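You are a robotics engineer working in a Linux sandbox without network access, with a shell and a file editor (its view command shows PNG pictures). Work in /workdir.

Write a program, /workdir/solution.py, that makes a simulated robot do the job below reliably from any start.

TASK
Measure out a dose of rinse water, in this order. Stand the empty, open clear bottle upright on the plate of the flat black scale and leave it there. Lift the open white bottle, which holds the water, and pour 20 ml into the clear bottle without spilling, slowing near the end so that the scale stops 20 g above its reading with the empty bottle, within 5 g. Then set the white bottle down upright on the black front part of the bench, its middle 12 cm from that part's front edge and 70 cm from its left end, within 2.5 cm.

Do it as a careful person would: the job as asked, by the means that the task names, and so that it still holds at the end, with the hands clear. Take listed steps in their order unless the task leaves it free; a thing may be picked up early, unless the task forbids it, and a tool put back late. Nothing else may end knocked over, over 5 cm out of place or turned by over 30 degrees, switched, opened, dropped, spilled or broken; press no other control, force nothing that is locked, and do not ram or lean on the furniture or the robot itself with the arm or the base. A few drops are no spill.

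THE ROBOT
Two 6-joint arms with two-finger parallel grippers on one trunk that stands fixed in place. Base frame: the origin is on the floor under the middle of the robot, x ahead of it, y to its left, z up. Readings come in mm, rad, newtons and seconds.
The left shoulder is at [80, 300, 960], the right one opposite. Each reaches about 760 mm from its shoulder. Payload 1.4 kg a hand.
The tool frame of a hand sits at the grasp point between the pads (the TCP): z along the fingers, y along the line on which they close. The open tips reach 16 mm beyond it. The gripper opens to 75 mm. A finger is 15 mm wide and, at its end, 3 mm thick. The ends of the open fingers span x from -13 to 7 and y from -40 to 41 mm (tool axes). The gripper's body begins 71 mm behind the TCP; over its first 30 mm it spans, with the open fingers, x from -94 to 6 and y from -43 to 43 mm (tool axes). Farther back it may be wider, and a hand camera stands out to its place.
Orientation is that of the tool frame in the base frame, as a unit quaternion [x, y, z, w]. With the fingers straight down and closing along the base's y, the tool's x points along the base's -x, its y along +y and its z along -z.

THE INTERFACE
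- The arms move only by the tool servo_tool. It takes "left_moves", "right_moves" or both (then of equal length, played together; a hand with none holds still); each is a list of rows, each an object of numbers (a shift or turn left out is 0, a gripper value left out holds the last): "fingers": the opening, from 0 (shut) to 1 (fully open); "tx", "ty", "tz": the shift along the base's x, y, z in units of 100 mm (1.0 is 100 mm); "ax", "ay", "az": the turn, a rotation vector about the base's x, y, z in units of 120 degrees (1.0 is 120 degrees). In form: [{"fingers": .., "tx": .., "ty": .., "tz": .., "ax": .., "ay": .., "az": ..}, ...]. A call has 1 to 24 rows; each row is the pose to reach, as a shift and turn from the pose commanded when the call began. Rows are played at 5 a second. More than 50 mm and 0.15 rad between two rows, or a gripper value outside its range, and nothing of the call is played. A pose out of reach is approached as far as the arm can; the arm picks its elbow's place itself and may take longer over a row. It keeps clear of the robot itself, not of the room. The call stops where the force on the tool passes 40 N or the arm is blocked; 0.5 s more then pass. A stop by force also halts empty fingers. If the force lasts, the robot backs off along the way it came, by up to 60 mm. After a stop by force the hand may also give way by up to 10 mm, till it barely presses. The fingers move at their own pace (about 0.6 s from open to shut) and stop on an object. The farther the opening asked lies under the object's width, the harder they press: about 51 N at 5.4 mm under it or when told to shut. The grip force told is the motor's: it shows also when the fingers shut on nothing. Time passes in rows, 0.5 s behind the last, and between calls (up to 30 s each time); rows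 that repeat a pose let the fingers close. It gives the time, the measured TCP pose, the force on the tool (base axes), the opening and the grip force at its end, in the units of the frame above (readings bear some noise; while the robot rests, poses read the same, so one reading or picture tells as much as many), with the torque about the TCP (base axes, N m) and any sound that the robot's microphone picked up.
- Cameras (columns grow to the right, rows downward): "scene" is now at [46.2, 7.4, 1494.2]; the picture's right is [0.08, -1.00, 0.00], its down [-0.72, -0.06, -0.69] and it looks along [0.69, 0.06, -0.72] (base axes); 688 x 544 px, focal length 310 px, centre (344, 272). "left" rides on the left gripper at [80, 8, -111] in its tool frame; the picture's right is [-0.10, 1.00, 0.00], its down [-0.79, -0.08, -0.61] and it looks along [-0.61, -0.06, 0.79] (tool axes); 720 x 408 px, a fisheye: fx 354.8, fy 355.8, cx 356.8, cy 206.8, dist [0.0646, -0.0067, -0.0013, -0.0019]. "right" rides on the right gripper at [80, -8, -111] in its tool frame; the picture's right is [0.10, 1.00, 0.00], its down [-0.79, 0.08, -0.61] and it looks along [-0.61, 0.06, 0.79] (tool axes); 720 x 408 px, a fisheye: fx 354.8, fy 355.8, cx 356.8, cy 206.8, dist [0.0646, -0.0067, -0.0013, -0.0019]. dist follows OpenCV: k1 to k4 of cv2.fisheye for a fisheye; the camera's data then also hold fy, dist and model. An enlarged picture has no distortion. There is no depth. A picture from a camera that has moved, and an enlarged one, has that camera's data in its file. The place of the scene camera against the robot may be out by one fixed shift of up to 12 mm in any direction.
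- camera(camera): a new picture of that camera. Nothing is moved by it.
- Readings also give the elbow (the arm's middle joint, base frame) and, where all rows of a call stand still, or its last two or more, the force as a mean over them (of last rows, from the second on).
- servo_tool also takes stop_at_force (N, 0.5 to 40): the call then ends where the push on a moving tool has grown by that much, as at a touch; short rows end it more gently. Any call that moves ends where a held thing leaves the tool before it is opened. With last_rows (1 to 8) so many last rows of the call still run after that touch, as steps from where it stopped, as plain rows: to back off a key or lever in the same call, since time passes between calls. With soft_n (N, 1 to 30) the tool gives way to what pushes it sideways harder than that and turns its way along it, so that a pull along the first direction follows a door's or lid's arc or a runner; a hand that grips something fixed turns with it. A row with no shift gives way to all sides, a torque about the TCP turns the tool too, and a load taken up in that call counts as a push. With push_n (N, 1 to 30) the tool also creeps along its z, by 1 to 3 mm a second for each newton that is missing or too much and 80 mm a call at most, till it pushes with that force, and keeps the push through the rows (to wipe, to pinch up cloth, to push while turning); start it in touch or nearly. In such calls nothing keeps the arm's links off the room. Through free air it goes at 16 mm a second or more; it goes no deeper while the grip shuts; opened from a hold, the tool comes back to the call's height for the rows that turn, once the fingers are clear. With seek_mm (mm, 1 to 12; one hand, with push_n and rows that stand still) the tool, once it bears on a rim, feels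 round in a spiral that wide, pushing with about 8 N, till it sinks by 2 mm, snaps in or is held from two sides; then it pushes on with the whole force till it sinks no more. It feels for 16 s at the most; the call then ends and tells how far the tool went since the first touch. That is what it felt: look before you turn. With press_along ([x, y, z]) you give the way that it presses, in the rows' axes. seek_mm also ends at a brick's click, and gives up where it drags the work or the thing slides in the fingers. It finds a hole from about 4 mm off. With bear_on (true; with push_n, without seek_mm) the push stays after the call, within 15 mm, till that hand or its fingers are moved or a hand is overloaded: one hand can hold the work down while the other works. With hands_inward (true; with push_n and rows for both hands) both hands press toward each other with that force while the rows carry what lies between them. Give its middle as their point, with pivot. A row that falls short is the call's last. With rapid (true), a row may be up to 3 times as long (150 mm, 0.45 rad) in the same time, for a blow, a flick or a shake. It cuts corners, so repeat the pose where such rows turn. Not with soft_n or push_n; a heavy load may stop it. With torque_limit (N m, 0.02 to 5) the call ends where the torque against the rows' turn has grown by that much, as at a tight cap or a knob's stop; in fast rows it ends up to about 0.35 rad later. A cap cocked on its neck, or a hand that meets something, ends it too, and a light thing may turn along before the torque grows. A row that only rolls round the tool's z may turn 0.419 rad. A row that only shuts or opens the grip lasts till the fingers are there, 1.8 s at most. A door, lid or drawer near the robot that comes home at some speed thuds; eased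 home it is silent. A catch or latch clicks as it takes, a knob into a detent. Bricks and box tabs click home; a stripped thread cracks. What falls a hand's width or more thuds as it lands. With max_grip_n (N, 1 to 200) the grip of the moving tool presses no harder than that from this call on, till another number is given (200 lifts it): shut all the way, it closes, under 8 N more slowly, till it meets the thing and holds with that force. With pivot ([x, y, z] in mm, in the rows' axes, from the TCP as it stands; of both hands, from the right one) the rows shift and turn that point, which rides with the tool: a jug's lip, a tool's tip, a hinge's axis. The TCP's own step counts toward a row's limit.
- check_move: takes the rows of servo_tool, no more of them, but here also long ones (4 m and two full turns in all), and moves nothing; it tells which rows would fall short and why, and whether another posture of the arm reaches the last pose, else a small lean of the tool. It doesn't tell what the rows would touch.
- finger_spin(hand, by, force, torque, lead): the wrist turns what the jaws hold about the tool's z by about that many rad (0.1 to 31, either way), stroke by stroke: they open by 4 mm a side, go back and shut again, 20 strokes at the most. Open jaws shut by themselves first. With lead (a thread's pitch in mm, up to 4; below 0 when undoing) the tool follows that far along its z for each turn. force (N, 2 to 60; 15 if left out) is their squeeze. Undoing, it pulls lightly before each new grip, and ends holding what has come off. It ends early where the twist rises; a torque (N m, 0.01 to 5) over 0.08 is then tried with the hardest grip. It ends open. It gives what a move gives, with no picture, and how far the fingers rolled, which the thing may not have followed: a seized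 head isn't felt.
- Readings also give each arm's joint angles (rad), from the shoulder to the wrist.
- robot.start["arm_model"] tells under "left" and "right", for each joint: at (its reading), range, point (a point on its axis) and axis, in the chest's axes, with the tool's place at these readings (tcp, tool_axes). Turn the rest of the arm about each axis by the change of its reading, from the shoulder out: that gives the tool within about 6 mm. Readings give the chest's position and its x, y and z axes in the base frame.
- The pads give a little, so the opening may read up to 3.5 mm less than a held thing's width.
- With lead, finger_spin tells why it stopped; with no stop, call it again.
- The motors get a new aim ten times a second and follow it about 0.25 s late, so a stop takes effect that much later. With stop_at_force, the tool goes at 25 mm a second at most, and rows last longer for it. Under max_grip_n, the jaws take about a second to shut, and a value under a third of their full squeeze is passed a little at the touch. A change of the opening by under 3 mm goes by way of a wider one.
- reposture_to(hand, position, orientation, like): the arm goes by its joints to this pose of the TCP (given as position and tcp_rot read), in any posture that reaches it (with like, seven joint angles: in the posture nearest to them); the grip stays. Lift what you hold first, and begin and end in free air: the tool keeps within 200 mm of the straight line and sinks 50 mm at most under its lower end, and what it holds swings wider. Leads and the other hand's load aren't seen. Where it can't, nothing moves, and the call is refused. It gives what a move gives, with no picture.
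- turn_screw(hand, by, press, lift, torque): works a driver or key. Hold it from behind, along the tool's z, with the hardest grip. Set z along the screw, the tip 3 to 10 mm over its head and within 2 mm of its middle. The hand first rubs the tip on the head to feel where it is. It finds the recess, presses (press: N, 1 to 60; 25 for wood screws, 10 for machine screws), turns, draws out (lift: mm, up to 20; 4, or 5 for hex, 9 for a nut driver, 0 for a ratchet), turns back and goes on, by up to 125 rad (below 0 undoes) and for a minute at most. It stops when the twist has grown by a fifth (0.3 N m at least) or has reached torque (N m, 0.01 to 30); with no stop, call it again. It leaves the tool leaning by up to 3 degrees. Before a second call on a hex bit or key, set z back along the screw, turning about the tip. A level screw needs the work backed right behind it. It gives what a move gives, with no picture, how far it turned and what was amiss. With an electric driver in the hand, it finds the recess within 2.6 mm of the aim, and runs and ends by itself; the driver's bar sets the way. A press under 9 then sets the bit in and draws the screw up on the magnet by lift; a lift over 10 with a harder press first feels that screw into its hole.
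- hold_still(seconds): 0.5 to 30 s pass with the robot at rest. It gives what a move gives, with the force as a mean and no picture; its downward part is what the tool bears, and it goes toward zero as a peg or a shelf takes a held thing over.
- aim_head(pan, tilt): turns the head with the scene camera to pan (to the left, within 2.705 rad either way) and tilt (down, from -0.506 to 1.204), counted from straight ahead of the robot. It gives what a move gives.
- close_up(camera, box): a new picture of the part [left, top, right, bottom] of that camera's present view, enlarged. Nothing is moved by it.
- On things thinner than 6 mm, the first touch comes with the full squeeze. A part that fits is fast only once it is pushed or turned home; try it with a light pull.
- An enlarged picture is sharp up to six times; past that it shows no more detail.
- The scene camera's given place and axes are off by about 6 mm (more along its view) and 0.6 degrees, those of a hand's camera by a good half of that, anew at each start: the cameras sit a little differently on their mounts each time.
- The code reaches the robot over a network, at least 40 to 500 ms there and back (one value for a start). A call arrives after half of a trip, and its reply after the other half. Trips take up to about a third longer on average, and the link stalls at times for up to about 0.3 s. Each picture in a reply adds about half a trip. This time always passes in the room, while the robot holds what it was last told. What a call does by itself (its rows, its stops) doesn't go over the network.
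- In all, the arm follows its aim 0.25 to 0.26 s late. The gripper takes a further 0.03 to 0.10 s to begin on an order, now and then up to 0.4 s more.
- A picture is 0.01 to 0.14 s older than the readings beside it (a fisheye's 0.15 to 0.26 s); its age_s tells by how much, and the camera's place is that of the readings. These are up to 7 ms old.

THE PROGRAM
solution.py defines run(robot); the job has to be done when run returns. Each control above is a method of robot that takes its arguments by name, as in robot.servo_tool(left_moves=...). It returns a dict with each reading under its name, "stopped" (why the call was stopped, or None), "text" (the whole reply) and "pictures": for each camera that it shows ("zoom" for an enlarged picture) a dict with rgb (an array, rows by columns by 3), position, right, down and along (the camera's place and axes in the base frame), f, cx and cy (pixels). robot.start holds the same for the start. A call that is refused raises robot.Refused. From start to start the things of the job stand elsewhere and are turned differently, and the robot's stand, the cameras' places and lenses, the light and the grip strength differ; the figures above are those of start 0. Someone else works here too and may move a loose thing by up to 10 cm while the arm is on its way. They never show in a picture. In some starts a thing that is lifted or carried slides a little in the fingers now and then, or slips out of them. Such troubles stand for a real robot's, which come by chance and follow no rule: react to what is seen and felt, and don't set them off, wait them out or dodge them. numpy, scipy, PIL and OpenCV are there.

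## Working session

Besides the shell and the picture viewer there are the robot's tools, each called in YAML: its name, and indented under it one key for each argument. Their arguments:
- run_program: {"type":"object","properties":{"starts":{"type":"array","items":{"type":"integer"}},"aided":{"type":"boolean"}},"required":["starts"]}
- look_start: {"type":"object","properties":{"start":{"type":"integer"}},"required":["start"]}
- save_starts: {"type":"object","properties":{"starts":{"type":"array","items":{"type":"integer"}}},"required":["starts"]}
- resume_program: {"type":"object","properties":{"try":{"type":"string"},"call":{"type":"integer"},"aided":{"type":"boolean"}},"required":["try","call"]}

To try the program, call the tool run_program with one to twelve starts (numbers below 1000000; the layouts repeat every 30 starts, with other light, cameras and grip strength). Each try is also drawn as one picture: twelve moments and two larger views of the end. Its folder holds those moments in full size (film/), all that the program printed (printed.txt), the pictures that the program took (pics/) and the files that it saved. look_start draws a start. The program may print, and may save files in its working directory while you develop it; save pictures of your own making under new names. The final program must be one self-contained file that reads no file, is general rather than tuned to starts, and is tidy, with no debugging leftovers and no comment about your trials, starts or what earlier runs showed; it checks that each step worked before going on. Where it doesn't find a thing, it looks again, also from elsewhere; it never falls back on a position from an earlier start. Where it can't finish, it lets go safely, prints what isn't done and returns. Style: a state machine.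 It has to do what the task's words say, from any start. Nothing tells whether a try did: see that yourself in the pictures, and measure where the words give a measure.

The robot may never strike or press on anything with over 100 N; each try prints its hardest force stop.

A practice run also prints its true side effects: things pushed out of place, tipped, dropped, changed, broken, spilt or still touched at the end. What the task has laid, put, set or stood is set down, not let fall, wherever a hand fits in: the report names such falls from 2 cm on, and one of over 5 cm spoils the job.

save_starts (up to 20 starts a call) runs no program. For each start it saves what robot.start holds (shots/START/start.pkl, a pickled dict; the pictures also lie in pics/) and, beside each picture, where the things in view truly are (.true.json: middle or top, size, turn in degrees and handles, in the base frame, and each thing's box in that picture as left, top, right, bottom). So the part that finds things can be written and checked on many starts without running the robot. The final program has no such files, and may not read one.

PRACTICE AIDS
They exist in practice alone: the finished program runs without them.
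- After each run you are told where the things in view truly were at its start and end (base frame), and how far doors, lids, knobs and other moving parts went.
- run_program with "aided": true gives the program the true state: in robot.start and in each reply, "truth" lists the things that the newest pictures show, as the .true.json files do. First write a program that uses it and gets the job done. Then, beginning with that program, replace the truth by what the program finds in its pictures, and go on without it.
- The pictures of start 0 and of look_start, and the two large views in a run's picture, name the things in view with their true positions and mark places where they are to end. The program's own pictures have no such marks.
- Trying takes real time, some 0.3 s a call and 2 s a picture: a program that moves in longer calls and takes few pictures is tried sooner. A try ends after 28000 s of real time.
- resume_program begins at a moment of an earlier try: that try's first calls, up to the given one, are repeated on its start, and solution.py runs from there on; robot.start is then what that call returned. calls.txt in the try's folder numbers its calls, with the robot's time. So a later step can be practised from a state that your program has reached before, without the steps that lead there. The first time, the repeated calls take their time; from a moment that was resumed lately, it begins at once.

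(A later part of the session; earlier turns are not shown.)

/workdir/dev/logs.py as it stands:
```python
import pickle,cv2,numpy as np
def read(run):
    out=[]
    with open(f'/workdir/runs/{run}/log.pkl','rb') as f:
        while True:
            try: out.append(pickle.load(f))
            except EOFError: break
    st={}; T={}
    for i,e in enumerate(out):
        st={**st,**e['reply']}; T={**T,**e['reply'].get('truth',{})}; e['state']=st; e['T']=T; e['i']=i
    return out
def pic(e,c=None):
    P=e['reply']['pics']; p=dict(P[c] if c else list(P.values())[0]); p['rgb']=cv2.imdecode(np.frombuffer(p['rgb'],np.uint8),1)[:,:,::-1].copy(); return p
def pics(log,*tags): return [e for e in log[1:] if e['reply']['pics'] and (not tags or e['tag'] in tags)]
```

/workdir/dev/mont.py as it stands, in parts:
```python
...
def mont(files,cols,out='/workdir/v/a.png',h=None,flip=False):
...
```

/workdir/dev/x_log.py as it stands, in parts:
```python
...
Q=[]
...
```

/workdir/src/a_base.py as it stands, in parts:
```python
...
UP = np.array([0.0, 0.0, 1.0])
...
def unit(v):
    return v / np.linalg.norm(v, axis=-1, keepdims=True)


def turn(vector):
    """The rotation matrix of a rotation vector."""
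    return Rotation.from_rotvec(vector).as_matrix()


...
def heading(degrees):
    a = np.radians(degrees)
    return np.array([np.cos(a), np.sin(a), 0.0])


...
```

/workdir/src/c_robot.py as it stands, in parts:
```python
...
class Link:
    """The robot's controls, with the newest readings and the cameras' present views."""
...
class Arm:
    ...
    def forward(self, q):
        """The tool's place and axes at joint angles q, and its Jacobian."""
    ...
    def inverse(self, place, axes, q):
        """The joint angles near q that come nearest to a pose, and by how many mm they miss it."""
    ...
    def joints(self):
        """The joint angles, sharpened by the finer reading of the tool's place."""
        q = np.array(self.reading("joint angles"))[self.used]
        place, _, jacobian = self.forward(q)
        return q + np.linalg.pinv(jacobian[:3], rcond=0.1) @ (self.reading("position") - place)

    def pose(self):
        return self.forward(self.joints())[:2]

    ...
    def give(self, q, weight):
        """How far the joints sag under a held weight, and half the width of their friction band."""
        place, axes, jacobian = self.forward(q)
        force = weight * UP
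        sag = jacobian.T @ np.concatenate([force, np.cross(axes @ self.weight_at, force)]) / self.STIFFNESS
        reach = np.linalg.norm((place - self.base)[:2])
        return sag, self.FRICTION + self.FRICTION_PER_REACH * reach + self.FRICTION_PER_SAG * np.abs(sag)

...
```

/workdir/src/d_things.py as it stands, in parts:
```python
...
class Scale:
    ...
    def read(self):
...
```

resume_program:
  try: "011_start4"
  call: 74
  aided: true

```text
start 4: the program ran to its end; ended at 166 s after 41 calls; force stops 0; side effects: refill bottle tipped; refill bottle is still touched; picture: runs/013_start4/film.png
truly, at the start (base frame, mm): clear spray bottle middle [614.0, 329.0, 850.0], turned 164.0 degrees; parcel scale pan top [626.0, 70.0, 778.0], turned -90.0 degrees; alcohol refill bottle middle [632.0, -134.0, 835.0], turned 86.0 degrees; repair bench top [840.0, -40.0, 760.0], turned -90.0 degrees; red refill cap middle [600.0, -250.0, 768.0], turned -90.0 degrees; parcel scale tare button middle [522.0, 15.0, 779.0], slid to -0.0 (shut 0.0, open 2.0); parcel scale middle [608.0, 70.0, 769.0], turned -90.0 degrees; red socket switch middle [750.0, 303.0, 798.0], turned to -12.0 degrees (shut -12.0, open 12.0); spray button middle [676.0, 528.0, 776.0], slid to -0.0 (shut 0.0, open 5.0); white phone frame middle [777.0, -319.0, 764.0], turned -63.0 degrees; steel screw tray middle [783.0, 120.0, 766.0], turned -86.0 degrees
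truly, at the end (base frame, mm): clear spray bottle middle [609.0, 47.0, 869.0], turned 140.0 degrees; parcel scale pan top [626.0, 70.0, 778.0], turned -90.0 degrees; alcohol refill bottle middle [651.0, -9.0, 961.0], turned 147.0 degrees; repair bench top [840.0, -40.0, 760.0], turned -90.0 degrees; parcel scale middle [608.0, 70.0, 769.0], turned -90.0 degrees; parcel scale tare button middle [522.0, 15.0, 779.0], slid to -0.0 (shut 0.0, open 2.0); steel screw tray middle [783.0, 120.0, 766.0], turned -86.0 degrees; large phone battery middle [832.0, -129.0, 783.0], turned -93.0 degrees; white tablet middle [839.0, -124.0, 773.0], turned -95.0 degrees; opened smartphone middle [843.0, -131.0, 782.0], turned -93.0 degrees; black tablet middle [852.0, -134.0, 764.0], turned -93.0 degrees; red refill cap middle [600.0, -250.0, 768.0], turned -90.0 degrees; red socket switch middle [750.0, 303.0, 798.0], turned to -12.0 degrees (shut -12.0, open 12.0); purple wire middle [974.0, 56.0, 762.0]; white phone frame middle [777.0, -319.0, 764.0], turned -63.0 degrees; stripped donor phone middle [950.0, 200.0, 763.0], turned -15.0 degrees
truly, parts that move: parcel scale tare button slides from 0 (shut) to 2 (open) mm: -0 at the start, -0 to -0 on the way, -0 at the end; red socket switch turns from -12 (shut) to 12 (open) degrees: -12 at the start, -12 to -12 on the way, -12 at the end; spray button slides from 0 (shut) to 5 (open) mm: -0 at the start, -0 to -0 on the way, -0 at the end
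   ## TRUE MOVE clear spray bottle [614.0, 329.0, 850.0] [622.0, 332.0, 850.0] 0
 107.8 # 74   glance [0.62, 1.33] err [ 0.   0.3 -0.7] tilt 72.0 read 72.4 true 73 lip [-4.1  0.3 18.4]
 134.5 # 76   glance [0.63, 1.19] err [ 0.1  0.4 -0.5] tilt 75.0 read 74.8 true 76 lip [ 2.6 -0.7  9.5]
 138.9 # 79   glance [0.65, 1.16] err [-0.1 -0.5  0.6] tilt 76.3 read 76.5 true 77 lip [ 2.1 -0.3 14.2]
 143.9 # 82   sight clear bottle 14 [0.98] arm-true [ 1.2  1.3 -7.6] skew [ 1.6 -1.8  0.6] slip [-0.6 -2.8 -2.1] tilt 0
 145.8 # 84 shot tilt 77.3 read 77.3 true 78 lip [ 3.6 -0.8 11.8]
 145.8 # 85 shot tilt 77.3 read 77.3 true 78 lip [ 3.6 -0.8 11.8]
 147.5 # 87 shot tilt 77.3 read 77.2 true 78 lip [ 3.6 -0.8 11.8]
 147.5 # 88 shot tilt 77.3 read 77.2 true 78 lip [ 3.6 -0.8 11.8]
 149.2 # 90 shot tilt 77.3 read 77.2 true 78 lip [ 3.6 -0.8 11.8]
 149.2 # 91 shot tilt 77.3 read 77.2 true 78 lip [ 3.6 -0.8 11.8]
 151.9 # 94 shot tilt 78.8 read 79.0 true 80 lip [ 2.4 -0.1 13.2]
 151.9 # 95 shot tilt 78.8 read 79.0 true 80 lip [ 2.4 -0.1 13.2]
 153.5 # 97 shot tilt 78.8 read 79.0 true 80 lip [ 2.4 -0.  13.2]
 153.5 # 98 shot tilt 78.8 read 79.0 true 80 lip [ 2.4 -0.  13.2]
 155.2 #100 shot tilt 78.8 read 79.0 true 80 lip [ 2.4 -0.1 13.2]
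 155.2 #101 shot tilt 78.8 read 79.0 true 80 lip [ 2.4 -0.1 13.2]
 156.9 #103 shot tilt 78.8 read 79.0 true 80 lip [ 2.4 -0.1 12.2]
 156.9 #104 shot tilt 78.8 read 79.0 true 80 lip [ 2.4 -0.1 12.2]
 159.9 #107 shot tilt 72.0 read 72.0 true 73 lip [ 5.7 -1.1 13.4]
 162.8 #110   grams 57 tilt 72.0 read 72.0 true 73 lip [ 5.7 -1.2 13.4]
 164.2 #112   grams 57 tilt 72.0 read 72.0 true 73 lip [ 5.7 -1.2 14.4]
 165.6 #114   grams 57 tilt 72.0 read 72.0 true 73 lip [ 5.  -1.8 14.4]
 165.6 #115 shot tilt 72.0 read 72.0 true 73 lip [ 5.  -1.8 14.4]
Poured 0 g; the white bottle stands 0 mm from its goal.
 165.6 #115 END [516 s]
```

```bash
cd /workdir/dev; cat > s3.py <<'EOF'
from V import *
L=read(sys.argv[1]); ims=[]
for i in map(int,sys.argv[2:]): ims.append(pic(L[i])['rgb'][::-1,::-1,::-1][160:600,170:550])
mont([np.ascontiguousarray(i) for i in ims],5,h=340,out='/workdir/v/a.png')
EOF
python s3.py 013_start4 84 87 90 94 97 98 100 103 107 115
```

```text
(no output)
```

View /workdir/v/a.png

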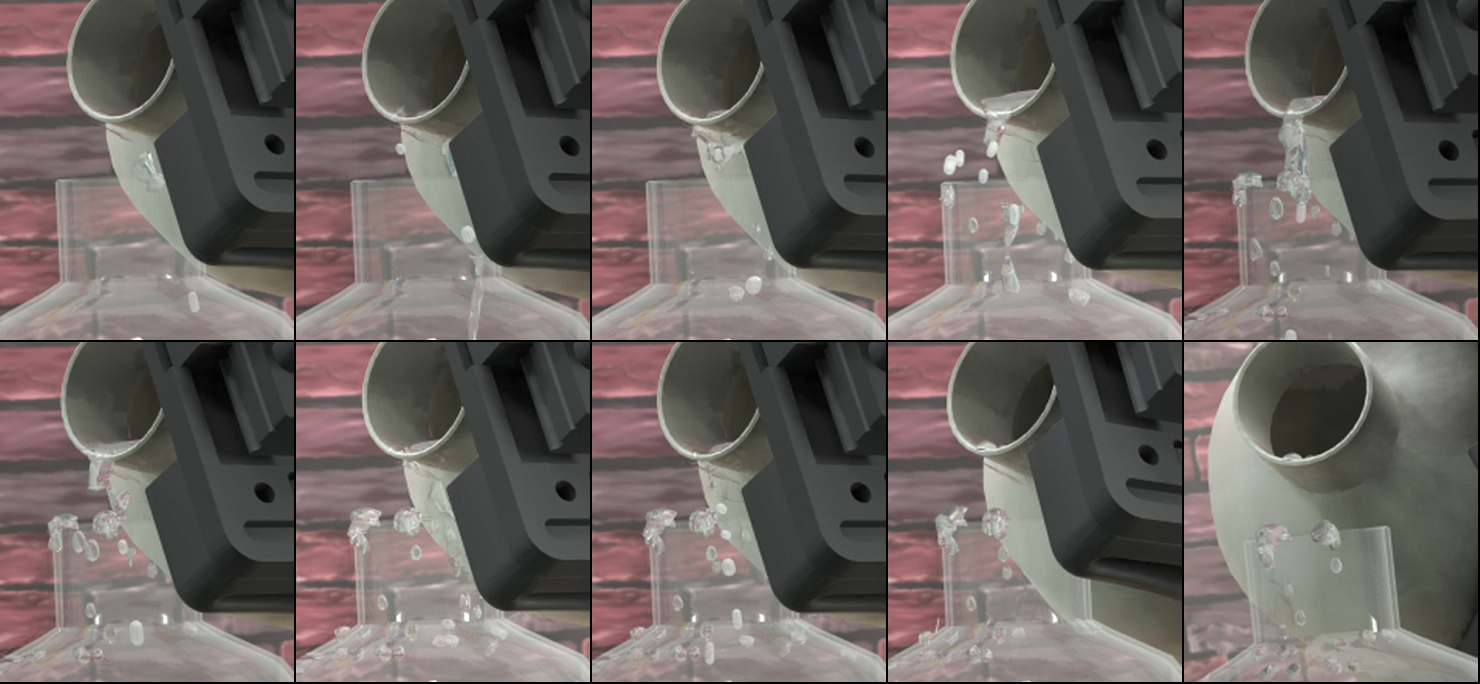

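```bash
cd /workdir/dev; cat > p1.py <<'EOF'
import numpy as np
np.set_printoptions(precision=1,suppress=True,linewidth=200)
W=np.array([(31.5, 0), (34.3, 3), (34.3, 104), (28.1, 121.6), (12.5, 133.8), (12.5, 150)]); C=np.array([(33.2, 4.7), (33.2, 138.8), (31.5, 147.6), (25.5, 155.4), (12.3, 162.3), (12.3, 179.8),(-12.3,179.8)])
def dense(P): return np.concatenate([np.linspace(a,b,200) for a,b in zip(P,P[1:])])
W=dense(W); C=dense(C); C=np.c_[-C[:,0],C[:,1]-179.8]
def clear(t,u,z):
    t=np.radians(t); a=np.array([np.sin(t),np.cos(t)]); d=np.array([np.cos(t),-np.sin(t)])
    P=np.array([u,z])+np.outer(W[:,1]-150,a)+np.outer(W[:,0]-11,d)
    return np.linalg.norm(P[:,None]-C[None],axis=2).min()
if __name__=='__main__':
  for t in (55,62,68,72,74,76,78,80):
    print(t,[f'u{u} z{z}: {clear(t,u,z):.1f}' for u,z in ((-8,24),(-5,18),(-3,15),(-2,13),(0,13),(0,10),(2,10),(3,10),(3,12))])
EOF
python p1.py; cat > p2.py <<'EOF'
from V import *
exec(open('/workdir/src/c_robot.py').read())
for run in sys.argv[1:]:
    L=read(run)
    class R: start={**L[0]['reply'],'pictures':{c:pic(L[0],c) for c in('scene','left','right')}}
    K=Link(R); a=K.arms['right']
    g=[e for e in L if e['name']=='servo_tool' and 'right_moves' in e['args'] and e['args'].get('max_grip_n')][0]
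    a.skew=g['arms']['right']['skew']; K.readings.update(g['state']); P,Q=a.pose(); up=Q.T@UP; mouth=Q.T@(74*UP+4*unit(Q[:,2]*[1,1,0]))
    last=None
    for e in L:
        if e['tag'] in('read',) and 'pour' in e['stack'] or 'weigh' in e['stack'] and e['tag']=='read':
            K.readings.update(e['state']); P,Q=a.pose(); u=Q@up; hz=unit(u*[1,1,0]); t=e['T']['alcohol refill bottle']; tl=np.arccos(u[2])
            c=P+Q@(mouth-75*up); lip=P+Q@mouth+11*(hz*np.cos(tl)-UP*np.sin(tl)); q=a.joints()
            if last is None: l0=lip; last=q*0
            if np.abs(q-last).max()>.002:
                f=lambda v:np.array([v@heading(128),v@heading(38),v[2]])
                print(e['i'],'%.1f'%np.degrees(tl),t['tilt'],'lip read',f(lip-l0),'centre true-read',f(t['centre']-c),'dq',(q-last)*1000,'lead',(e['arms']['right']['aim']-q)*1000,'bias',e['arms']['right']['bias']*1000)
            last=q
EOF
python p2.py 011_start4 | tail -14 | cut -c1-220;python p2.py 011_start2 | tail -9 | cut -c1-220
```

```text
55 ['u-8 z24: 7.2', 'u-5 z18: 1.2', 'u-3 z15: 0.0', 'u-2 z13: 0.0', 'u0 z13: 0.0', 'u0 z10: 0.0', 'u2 z10: 0.0', 'u3 z10: 0.0', 'u3 z12: 0.0']
62 ['u-8 z24: 11.8', 'u-5 z18: 6.9', 'u-3 z15: 3.4', 'u-2 z13: 1.3', 'u0 z13: 0.0', 'u0 z10: 0.0', 'u2 z10: 0.0', 'u3 z10: 0.0', 'u3 z12: 0.0']
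68 ['u-8 z24: 14.3', 'u-5 z18: 9.8', 'u-3 z15: 7.0', 'u-2 z13: 5.5', 'u0 z13: 3.6', 'u0 z10: 2.2', 'u2 z10: 0.9', 'u3 z10: 0.0', 'u3 z12: 0.4']
72 ['u-8 z24: 16.0', 'u-5 z18: 11.1', 'u-3 z15: 8.2', 'u-2 z13: 6.6', 'u0 z13: 4.7', 'u0 z10: 3.7', 'u2 z10: 1.8', 'u3 z10: 0.9', 'u3 z12: 1.6']
74 ['u-8 z24: 16.9', 'u-5 z18: 11.8', 'u-3 z15: 8.8', 'u-2 z13: 7.2', 'u0 z13: 5.3', 'u0 z10: 4.2', 'u2 z10: 2.3', 'u3 z10: 1.4', 'u3 z12: 2.2']
76 ['u-8 z24: 17.7', 'u-5 z18: 12.5', 'u-3 z15: 9.5', 'u-2 z13: 7.7', 'u0 z13: 5.9', 'u0 z10: 4.7', 'u2 z10: 2.8', 'u3 z10: 1.9', 'u3 z12: 2.7']
78 ['u-8 z24: 18.5', 'u-5 z18: 13.2', 'u-3 z15: 10.1', 'u-2 z13: 8.3', 'u0 z13: 6.5', 'u0 z10: 5.2', 'u2 z10: 3.4', 'u3 z10: 2.5', 'u3 z12: 3.4']
80 ['u-8 z24: 19.3', 'u-5 z18: 13.9', 'u-3 z15: 10.7', 'u-2 z13: 8.9', 'u0 z13: 7.1', 'u0 z10: 5.7', 'u2 z10: 3.9', 'u3 z10: 3.0', 'u3 z12: 4.0']
82 73.0 74 lip read [ 1.6 -0.5 -0.8] centre true-read [ 2.5 -3.2  4.4] dq [ 4.5 -0.8 -0.2 -0.4 12.9 -4.1] lead [  2.9 -44.3  -7.  -76.8  15.2 -23.2] bias [  3.6  -1.4   4.4 -12.2   1.4  -3.3]
85 73.4 74 lip read [ 2.1 -0.6  0.4] centre true-read [ 2.1 -3.6  4.7] dq [ 1.1 -3.2  4.7 -7.2  1.2 -7. ] lead [  2.7 -43.3  -8.8 -75.9  17.4 -24.6] bias [  3.6  -1.4   4.4 -12.2   1.4  -4.6]
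88 73.9 75 lip read [ 1.8 -0.3  1.2] centre true-read [ 2.5 -4.   5.3] dq [ 0.1 -0.5 -0.3 -3.1  2.  -7. ] lead [  4.2 -36.2 -10.9 -77.   21.4 -25.5] bias [  3.6  -1.4   4.4 -12.2   5.   -5.5]
91 74.8 76 lip read [ 1.1 -0.  -0. ] centre true-read [ 1.9 -4.   4.3] dq [  2.    0.2   8.8 -16.2  11.9 -12. ] lead [  4.3 -31.6 -12.4 -64.5  18.7 -21.2] bias [ 3.6 -1.4  1.3 -5.8  3.5 -3.3]
94 75.4 76 lip read [ 1.4 -1.2 -1.7] centre true-read [ 2.3 -3.6  4.3] dq [ 1.5 -0.7 -0.1 10.   5.2 -9. ] lead [  3.8 -23.6 -23.  -64.2  17.8 -16.8] bias [ 3.6 -1.4  0.5 -5.8  3.5 -0. ]
97 75.7 76 lip read [ 1.4 -0.1 -0.6] centre true-read [ 1.7 -3.6  4.8] dq [ 2.4  1.1 -1.1 -7.2  9.   0.1] lead [  2.  -19.7 -19.7 -68.4  14.4 -20.6] bias [ 3.6 -1.4  0.5 -5.8  0.5 -0.4]
100 76.1 77 lip read [ 0.6 -0.  -0.8] centre true-read [ 2.5 -3.8  4.5] dq [-0.8 -0.3  4.3 -8.5  1.2 -7.3] lead [  4.  -17.2 -10.9 -66.7  15.5 -20.7] bias [ 3.6 -1.4  0.5 -3.7  0.5 -0.5]
103 76.2 77 lip read [ 2.2 -0.6 -3. ] centre true-read [ 1.6 -4.1  5.5] dq [ 2.3  0.7  2.2  3.7  0.3 -2.9] lead [  4.2 -19.1  -9.9 -70.5  20.9 -24.8] bias [ 3.6 -1.4  0.6 -5.6  3.7 -4.7]
106 77.3 78 lip read [ 0.7 -0.8 -2.9] centre true-read [ 2.4 -4.3  5. ] dq [  1.1  -0.6   0.7  -2.4  14.  -13.9] lead [  4.6 -18.1 -17.5 -73.5  16.1 -21.8] bias [ 3.6 -1.4  0.6 -8.7  1.2 -3.1]
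109 77.9 79 lip read [ 1.9  0.7 -0.9] centre true-read [ 2.3 -4.4  4.2] dq [  2.7   0.1   2.3 -17.2   1.9 -10.2] lead [  3.4 -20.2 -15.6 -63.3  17.  -17. ] bias [ 3.6 -1.4  0.6 -3.3  1.2  0.1]
114 78.0 79 lip read [ 1.3  0.1 -2.8] centre true-read [ 3.5 -4.1  4.9] dq [ 0.6  1.4 -1.3  6.2  6.7 -0.1] lead [  3.4 -21.5 -18.5 -60.9  17.8 -20.7] bias [ 3.6 -1.4  0.6 -3.3  1.2 -0.4]
119 78.7 79 lip read [ 1.3 -0.1 -1.9] centre true-read [ 2.1 -3.8  4.2] dq [ 1.3 -3.   6.1 -8.4  7.  -8.9] lead [  2.8 -29.9 -10.6 -66.   16.1 -19.4] bias [ 3.6 -1.4  0.6 -2.1  1.2  0.3]
129 79.7 80 lip read [ 0.8  0.2 -1.5] centre true-read [ 2.6 -3.8  4.5] dq [  2.8  -0.5   2.   -7.2  14.  -12. ] lead [  4.1 -42.8  -6.8 -66.7  15.7 -26.3] bias [ 3.6 -1.4  3.8 -3.8  0.9 -5.9]
136 73.5 74 lip read [ 5.3 -0.9 -1.2] centre true-read [ 5.2 -3.7  4.2] dq [-11.5   1.7 -17.1  45.  -73.1  80. ] lead [ -5.2 -21.2 -26.9 -52.5   6.9 -12.7] bias [-3.3 -1.4 -3.7 -2.9  1.2 -4.3]
125 79.9 78 lip read [ 1.   0.6 -1.4] centre true-read [ -6.   -5.5 -13.1] dq [  5.    0.3   4.5 -10.1  13.4  -1.2] lead [  0.1 -21.1 -11.5 -64.   10.7 -20.4] bias [ 2.1 -3.   3.9 -0.4 -0.4 -0.6]
130 79.8 78 lip read [ 1.  -0.7 -3.4] centre true-read [ -5.3  -5.2 -13.1] dq [-1.3 -1.   0.4  9.5 -5.4 -3.9] lead [  1.5 -25.  -20.8 -61.   16.5 -23.3] bias [ 2.1 -3.   3.  -0.4 -0.  -2.8]
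135 80.8 79 lip read [ 0.8  0.4 -1.1] centre true-read [ -5.7  -5.8 -12.7] dq [  1.6  -0.6  -0.1 -11.    7.2 -14. ] lead [  1.  -34.4 -17.2 -63.8  15.2 -18.5] bias [ 2.1 -3.   3.   1.4 -0.  -0.4]
139 81.1 80 lip read [ 0.2  0.4 -0.4] centre true-read [ -6.6  -5.5 -13.8] dq [ 0.7 -0.2 -0.6 -0.4  5.7 -3.1] lead [  1.9 -39.2 -15.7 -52.2  15.4 -19.8] bias [ 2.1 -3.   3.   1.4 -0.  -0.4]
145 81.6 80 lip read [0.5 0.1 0.1] centre true-read [ -6.9  -5.6 -13.1] dq [  0.9  -2.2   0.4   0.3  -0.1 -10.9] lead [  3.9 -45.1  -7.5 -54.   20.  -14.6] bias [ 2.1 -3.   3.4  1.4  3.5  2.8]
151 81.6 80 lip read [-0.4  0.1  0.1] centre true-read [ -5.3  -5.6 -13. ] dq [ 0.4  0.2 -0.1  0.3  8.5  5. ] lead [  4.4 -41.9  -5.5 -61.   19.5 -20.3] bias [ 2.4 -3.   5.4  1.4  3.1  0.3]
155 81.8 80 lip read [ 0.2 -0.1  0.3] centre true-read [ -5.9  -5.6 -13.4] dq [-0.  -0.1  0.5 -0.3 -0.1 -2.1] lead [  3.5 -40.7  -6.6 -60.9  19.8 -17.3] bias [ 2.4 -3.   5.4  1.4  3.1  0.3]
159 82.2 80 lip read [-0.5  0.   0.1] centre true-read [ -6.   -6.3 -12.7] dq [ 0.1  0.   4.4 -9.7  5.1 -4.9] lead [  2.6 -31.8  -8.7 -58.7  16.5 -19. ] bias [ 2.4 -3.   5.4  4.9  3.1  0.3]
162 76.1 74 lip read [ 2.5 -0.6 -1. ] centre true-read [ -3.   -5.7 -11.5] dq [-10.8   4.   -8.8  26.7 -62.1  86.8] lead [ -5.4  -9.  -30.4 -36.7  -0.2 -12. ] bias [-3.6  0.5 -6.8 14.7 -4.8 -1.4]
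```

```bash
cd /workdir/dev; cat > p3.py <<'EOF'
from V import *
for run,h,rng in (('011_start4','left',range(14,24)),('011_start2','left',range(14,24)),('011_start4','right',range(48,58)),('011_start2','right',range(48,57))):
    L=read(run); print(run,h)
    for i in rng:
        e=L[i]
        if e['name']!='servo_tool': continue
        t=e['T']['clear spray bottle' if h=='left' else 'alcohol refill bottle']
        print('  ',i,e['tag'],np.array(e['state'][h+'_position']),np.array(e['state'][h+'_joint angles'])[[0,5,6]]*1000,t['centre'],t['tilt'],e['state'][h+'_gripper_width'])
EOF
python p3.py; cat ../src/d_things.py | sed -n 88,125p
```

```text
011_start4 left
   16 move [510.9 322.1 886.8] [ -47. 1574.    2.] [614.0, 329.0, 850.0] 0 75.0
   18 move [569.9 333.5 862. ] [ -77. 1529.  -37.] [614.0, 329.0, 850.0] 0 75.0
   20 move [617.7 331.8 863.2] [ -52. 1593.   21.] [622.0, 332.0, 850.0] 0 75.0
   21 move [616.8 328.3 862.1] [ -45. 1597.   23.] [622.0, 332.0, 850.0] 0 75.0
   22 grip [616.7 328.4 861.8] [ -44. 1600.   26.] [622.0, 332.0, 851.0] 0 65.2
   23 pick_up [617.1 328.5 863.4] [ -45. 1600.   26.] [622.0, 332.0, 851.0] 0 65.2
011_start2 left
   16 move [479.1 312.6 896.9] [ -44. 1539.   14.] [585.0, 317.0, 850.0] 0 75.0
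   18 move [538.8 323.4 869.7] [ -70. 1510.   -9.] [585.0, 317.0, 850.0] 0 75.0
   20 move [584.9 321.9 871.6] [ -51. 1546.   26.] [592.0, 319.0, 850.0] 0 75.0
   21 move [584.3 319.6 871.5] [ -45. 1553.   23.] [592.0, 319.0, 850.0] 0 75.0
   22 grip [584.4 319.4 871.5] [ -45. 1553.   24.] [592.0, 321.0, 851.0] 0 65.5
   23 pick_up [584.7 319.7 874.4] [ -44. 1557.   28.] [591.0, 321.0, 852.0] 0 65.5
011_start4 right
   50 move [ 537.3 -163.7  854.2] [ 269. 1548.   21.] [632.0, -134.0, 835.0] 0 75.0
   52 move [ 592.7 -142.9  831.1] [ 284. 1576.   42.] [632.0, -134.0, 835.0] 0 75.0
   54 move [ 633.1 -131.1  831.1] [ 281. 1562.   38.] [632.0, -134.0, 835.0] 0 75.0
   55 move [ 633. -132.  830.] [ 279. 1560.   38.] [632.0, -134.0, 835.0] 0 75.0
   56 grip [ 633.5 -132.3  830. ] [ 279. 1562.   35.] [631.0, -132.0, 835.0] 0 67.3
   57 pick_up [ 634.6 -132.4  832.2] [ 279. 1562.   35.] [632.0, -132.0, 835.0] 0 67.3
011_start2 right
   50 move [ 536.  -126.9  863.6] [ 370. 1618.  -54.] [636.0, -98.0, 835.0] 0 75.0
   52 move [ 595.6 -108.5  842.2] [ 354. 1592.  -68.] [636.0, -98.0, 835.0] 0 75.0
   54 move [633.6 -99.  844.1] [ 337. 1548.  -80.] [636.0, -98.0, 835.0] 0 75.0
   55 grip [633.6 -98.8 844.2] [ 337. 1548.  -82.] [636.0, -98.0, 835.0] 0 67.5
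   56 pick_up [635.2 -98.9 847.3] [ 337. 1548.  -86.] [637.0, -98.0, 835.0] 0 67.5

    def grip_pose(self, short, higher=0, steeper=0):
        """A pose on the way to the grip, pitched more where the wrist cannot bend far enough."""
        foot = self.foot + self.offset
        azimuth = bearing(foot - self.arm.base)
        place = foot + (self.grip_height + higher) * UP - short * heading(azimuth)
        for more in range(0, 22, 2):
            axes = hand_axes(azimuth, self.pitch + steeper + more)
            if self.arm.reaches(place, axes):
                return place, axes
        raise Setback(f"the {self.name} is out of reach")

    def approach(self):
        """Bring the open fingers round it, looking again and again on the way."""
        arm = self.arm
        arm.travel(*self.grip_pose(*self.LOOKS[0]))
        place, axes = arm.pose()
        arm.slip -= axes.T @ find_fingers(self.link.look(arm.side), place, axes)
        self.confirm()
        self.sight(20)
        for look in self.LOOKS[1:]:
            start, before = arm.pose()[0], self.offset
            arm.move(*self.grip_pose(*look), speed=80)
            self.sight(8)
            if np.linalg.norm(self.offset - before) > 14:
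                raise Setback(f"the {self.name} has moved")
            # A hand that is turned about the vertical sees things wander sideways as it advances.
            place = arm.pose()[0]
            sideways = np.cross(UP, place - start)
            yaw = turn(UP * np.clip((self.offset - before) @ sideways / (sideways @ sideways + 400), -0.1, 0.1))
            arm.correct(yaw)
            self.offset = place + yaw @ (self.foot + self.offset - place) - self.foot
        arm.settle(*self.grip_pose(self.short), within=1.8, speed=50)

    def pick_up(self):
        self.approach()
        self.held = True
        self.arm.grip(0.0, max_grip_n=self.squeeze)
```

```bash
cd /workdir/dev; cat > p4.py <<'EOF'
from V import *
exec(open('/workdir/src/c_robot.py').read())
D=[]
for run in sys.argv[1:]:
    L=read(run)
    class R: start={**L[0]['reply'],'pictures':{c:pic(L[0],c) for c in('scene','left','right')}}
    for h in('left','right'):
        K=Link(R); a=K.arms[h]; q0=a.joints(); aim=q0.copy(); W=0; seq=[]
        for e in L[1:]:
            rows=e['args'].get(h+'_moves') if e['name']=='servo_tool' else None
            if not rows: continue
            P,Q,_=a.forward(aim); aims=[aim]
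            for r in rows: aims.append(a.inverse(P+100*np.array([r[k] for k in('tx','ty','tz')]),turn(np.radians(120)*np.array([r[k] for k in('ax','ay','az')]))@Q,aims[-1])[0])
            aim=aims[-1]; K.readings.update(e['state']); q=a.joints()
            if 'fingers' in rows[0]:
                W=0 if rows[0]['fingers'] else (2.85 if h=='right' else .37); a.weight_at=a.pose()[1].T@(UP*(-16 if h=='right' else -50)); q0=q; continue
            A=np.array(aims); d=np.diff(A,axis=0); way=np.sign(d[-2:].sum(0)); sag,band=a.give(q,W)
            ran=((q-q0)*way>.008)&(np.abs(d[-2:].sum(0))>.002)
            if 'touch_down' not in e.get('stack',[]) and e['tag']!='down': seq.append((aim-q-sag,way,ran,band,W))
            q0=q
        D.append((run,h,seq))
for run,h,seq in D:
    for loaded in (0,1):
        S=[s for s in seq if (s[4]>1)==loaded]
        if not S: continue
        lead,way,ran,band=(np.array([s[i] for s in S]) for i in range(4))
        up=np.array([np.median(lead[:,j][ran[:,j]&(way[:,j]>0)]) for j in range(6)]); dn=np.array([np.median(lead[:,j][ran[:,j]&(way[:,j]<0)]) for j in range(6)])
        print(run,h,loaded,'band',(up-dn)*500,'model',band.mean(0)*1000,'bias',(up+dn)*500)
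for gb,gw,add in ((.5,0,0),(.5,0,1),(.3,.3,0),(.3,.3,1),(.3,.15,1),(.2,.2,1),(.4,.2,1),(0,0,1)):
    E=[[] for _ in range(6)]
    for run,h,seq in D:
        b=np.zeros(6); w=add*np.array([2,0,1,1,1,1])*1e-3
        for lead,way,ran,band,W in seq:
            r=lead-b-way*(band+w)
            for j in np.where(ran)[0]: E[j].append(r[j])
            b=b+gb*r*ran; w=w+gw*r*way*ran; b=np.clip(b,lead-band-w,lead+band+w) if gb else b
    print(gb,gw,add,np.array([np.sqrt(np.mean(np.square(e))) for e in E])*1000)
EOF
python -W ignore p4.py 010_start1 010_start3 010_start8 011_start2 011_start4
```

```text
010_start1 left 0 band [ 2.7 11.6  5.8  5.7  nan  5.2] model [ 2.  10.2  4.6  4.1  5.   5. ] bias [ 1.4 -0.4 -0.7  2.4  nan  0.3]
010_start1 right 0 band [2.6 6.6 8.3 9.7 1.1 nan] model [ 2.  10.   4.5  4.   5.   5. ] bias [-2.7  1.2 -1.2  1.4 -3.2  nan]
010_start1 right 1 band [ 3.9 12.6  8.9  6.6  4.   5.3] model [ 2.  14.2  5.9  7.5  5.4  5.5] bias [ 0.6  0.9  0.2 -6.5  3.8  1.2]
010_start3 left 0 band [ 2.4 12.9  9.  10.7  nan  nan] model [ 2.  11.7  4.9  4.1  5.   5. ] bias [-0.3  2.3 -3.4 -0.9  nan  nan]
010_start3 right 0 band [4.  5.6 9.5 6.4 4.1 nan] model [ 2.  10.5  4.6  4.   5.   5. ] bias [-0.5  0.8 -0.9  2.1  3.2  nan]
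010_start3 right 1 band [ 4.1 14.4  9.7 10.4  3.4  5.1] model [ 2.  14.9  6.1  7.6  5.2  5.5] bias [ 0.2 -0.8 -0.6 -0.   1.2 -0.5]
010_start8 left 0 band [ 2.7 13.5  7.   6.8  4.5  6.2] model [ 2.  12.1  5.   4.1  5.   5. ] bias [-2.  -3.2 -0.6 -0.9 -0.3 -1.5]
010_start8 right 0 band [ 1.9 12.5  6.5 12.   nan  nan] model [ 2.  11.6  4.9  4.   5.   5. ] bias [ 0.9  1.3 -3.3  1.5  nan  nan]
010_start8 right 1 band [ 3.4 18.5  5.6  7.   5.4  5.7] model [ 2.  17.   6.6  7.6  5.3  5.5] bias [-0.  -0.5 -4.7 -3.5  1.7 -1.6]
011_start2 left 0 band [ 3.  10.   7.1  8.3  6.8  3.9] model [ 2.  11.   4.8  4.1  5.   5. ] bias [-1.1  0.4 -1.8 -1.3 -0.1 -0.7]
011_start2 right 0 band [ 3.1  8.9  9.3 10.1  2.3  1.7] model [ 2.  10.5  4.6  4.   5.   5. ] bias [-1.   2.  -1.8  0.5 -2.6 -0.8]
011_start2 right 1 band [ 4.8 16.9  5.9  3.7  7.7  4.5] model [ 2.  16.5  6.5  7.5  5.4  5.6] bias [ 0.2  1.1 -0.2 -1.5 -1.1 -0.6]
011_start4 left 0 band [4.1 9.6 6.5 7.  6.  4. ] model [ 2.  11.3  4.8  4.1  5.   5. ] bias [-0.5  2.3 -4.4 -0.4 -2.   1.2]
011_start4 right 0 band [ 2.4  7.7  7.6 10.3  5.2  3.4] model [ 2.  10.7  4.7  4.   5.   5. ] bias [ 2.2  2.8 -1.3  0.3  0.7  1.6]
011_start4 right 1 band [ 4.3 15.4  9.7  5.7  4.5  4.8] model [ 2.  16.5  6.4  7.5  5.4  5.6] bias [-0.5  2.3  0.7 -4.1  0.6 -2. ]
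0.5 0 0 [3.4 5.2 6.3 9.4 4.6 3.4]
0.5 0 1 [2.9 5.2 5.9 9.1 4.6 3.6]
0.3 0.3 0 [3.2 5.5 6.1 9.7 4.8 4.2]
0.3 0.3 1 [3.1 5.5 6.  9.6 4.9 4. ]
0.3 0.15 1 [3.  5.4 5.9 9.6 4.8 3.6]
0.2 0.2 1 [3.  5.4 6.  9.7 4.9 3.8]
0.4 0.2 1 [3.  5.4 5.9 9.5 4.8 3.7]
0 0 1 [2.6 4.3 5.2 7.3 3.8 3. ]
```

```bash
cd /workdir/dev; python - <<'EOF'
s=open('p4.py').read()
s=s[:s.index('for run,h,seq in D:\n    for loaded')]+'''
for add in ([1,0,2.5,4,-.5,-.5],[1,0,2,3,0,0],[1.3,0,3,5,0,0]):
  for keep,gain,clip in ((.5,.5,1),(.7,.3,1),(.5,.25,1),(.3,.2,1),(0,0,1),(.5,.25,0),(.8,.2,0),(0,0,0)):
    E=[[] for _ in range(6)]
    for run,h,seq in D:
        b=np.zeros(6)
        for lead,way,ran,band,W in seq:
            band=band+np.array(add)*1e-3+W/2.85*np.array([1.2,0,-1,-3,0,0])*1e-3
            r=lead-b-way*band
            for j in np.where(ran)[0]: E[j].append(r[j])
            b=np.where(ran,keep*b+gain*(lead-way*band),b); b=np.clip(b,lead-band,lead+band) if clip else b
    print(add,keep,gain,clip,np.array([np.sqrt(np.mean(np.square(e))) for e in E])*1000)
'''
open('p5.py','w').write(s)
EOF
python -W ignore p5.py 010_start1 010_start3 010_start8 011_start2 011_start4
```

```text
[1, 0, 2.5, 4, -0.5, -0.5] 0.5 0.5 1 [2.9 5.2 5.5 8.3 4.6 3.4]
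[1, 0, 2.5, 4, -0.5, -0.5] 0.7 0.3 1 [2.9 5.2 5.5 8.4 4.7 3.5]
[1, 0, 2.5, 4, -0.5, -0.5] 0.5 0.25 1 [2.8 5.  5.4 8.2 4.5 3.3]
[1, 0, 2.5, 4, -0.5, -0.5] 0.3 0.2 1 [2.8 4.9 5.5 8.2 4.4 3.3]
[1, 0, 2.5, 4, -0.5, -0.5] 0 0 1 [2.9 4.8 5.6 8.4 4.3 3.3]
[1, 0, 2.5, 4, -0.5, -0.5] 0.5 0.25 0 [2.6 4.4 4.8 6.8 3.6 2.7]
[1, 0, 2.5, 4, -0.5, -0.5] 0.8 0.2 0 [2.6 4.5 4.8 6.9 3.7 2.7]
[1, 0, 2.5, 4, -0.5, -0.5] 0 0 0 [2.6 4.3 4.9 6.8 3.8 2.7]
[1, 0, 2, 3, 0, 0] 0.5 0.5 1 [2.9 5.2 5.6 8.5 4.6 3.4]
[1, 0, 2, 3, 0, 0] 0.7 0.3 1 [2.9 5.2 5.6 8.6 4.6 3.5]
[1, 0, 2, 3, 0, 0] 0.5 0.25 1 [2.8 5.  5.6 8.4 4.4 3.4]
[1, 0, 2, 3, 0, 0] 0.3 0.2 1 [2.8 4.9 5.6 8.3 4.3 3.3]
[1, 0, 2, 3, 0, 0] 0 0 1 [2.9 4.8 5.7 8.6 4.3 3.3]
[1, 0, 2, 3, 0, 0] 0.5 0.25 0 [2.6 4.4 4.8 6.8 3.6 2.7]
[1, 0, 2, 3, 0, 0] 0.8 0.2 0 [2.6 4.5 4.9 6.9 3.7 2.8]
[1, 0, 2, 3, 0, 0] 0 0 0 [2.6 4.3 5.  6.8 3.7 2.8]
[1.3, 0, 3, 5, 0, 0] 0.5 0.5 1 [2.8 5.2 5.5 8.3 4.6 3.4]
[1.3, 0, 3, 5, 0, 0] 0.7 0.3 1 [2.8 5.2 5.4 8.4 4.6 3.5]
[1.3, 0, 3, 5, 0, 0] 0.5 0.25 1 [2.8 5.  5.4 8.1 4.4 3.4]
[1.3, 0, 3, 5, 0, 0] 0.3 0.2 1 [2.8 4.9 5.4 8.1 4.3 3.3]
[1.3, 0, 3, 5, 0, 0] 0 0 1 [2.8 4.8 5.5 8.3 4.3 3.3]
[1.3, 0, 3, 5, 0, 0] 0.5 0.25 0 [2.6 4.4 4.8 7.  3.6 2.7]
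[1.3, 0, 3, 5, 0, 0] 0.8 0.2 0 [2.6 4.5 4.8 7.1 3.7 2.8]
[1.3, 0, 3, 5, 0, 0] 0 0 0 [2.6 4.3 4.9 7.  3.7 2.8]
```

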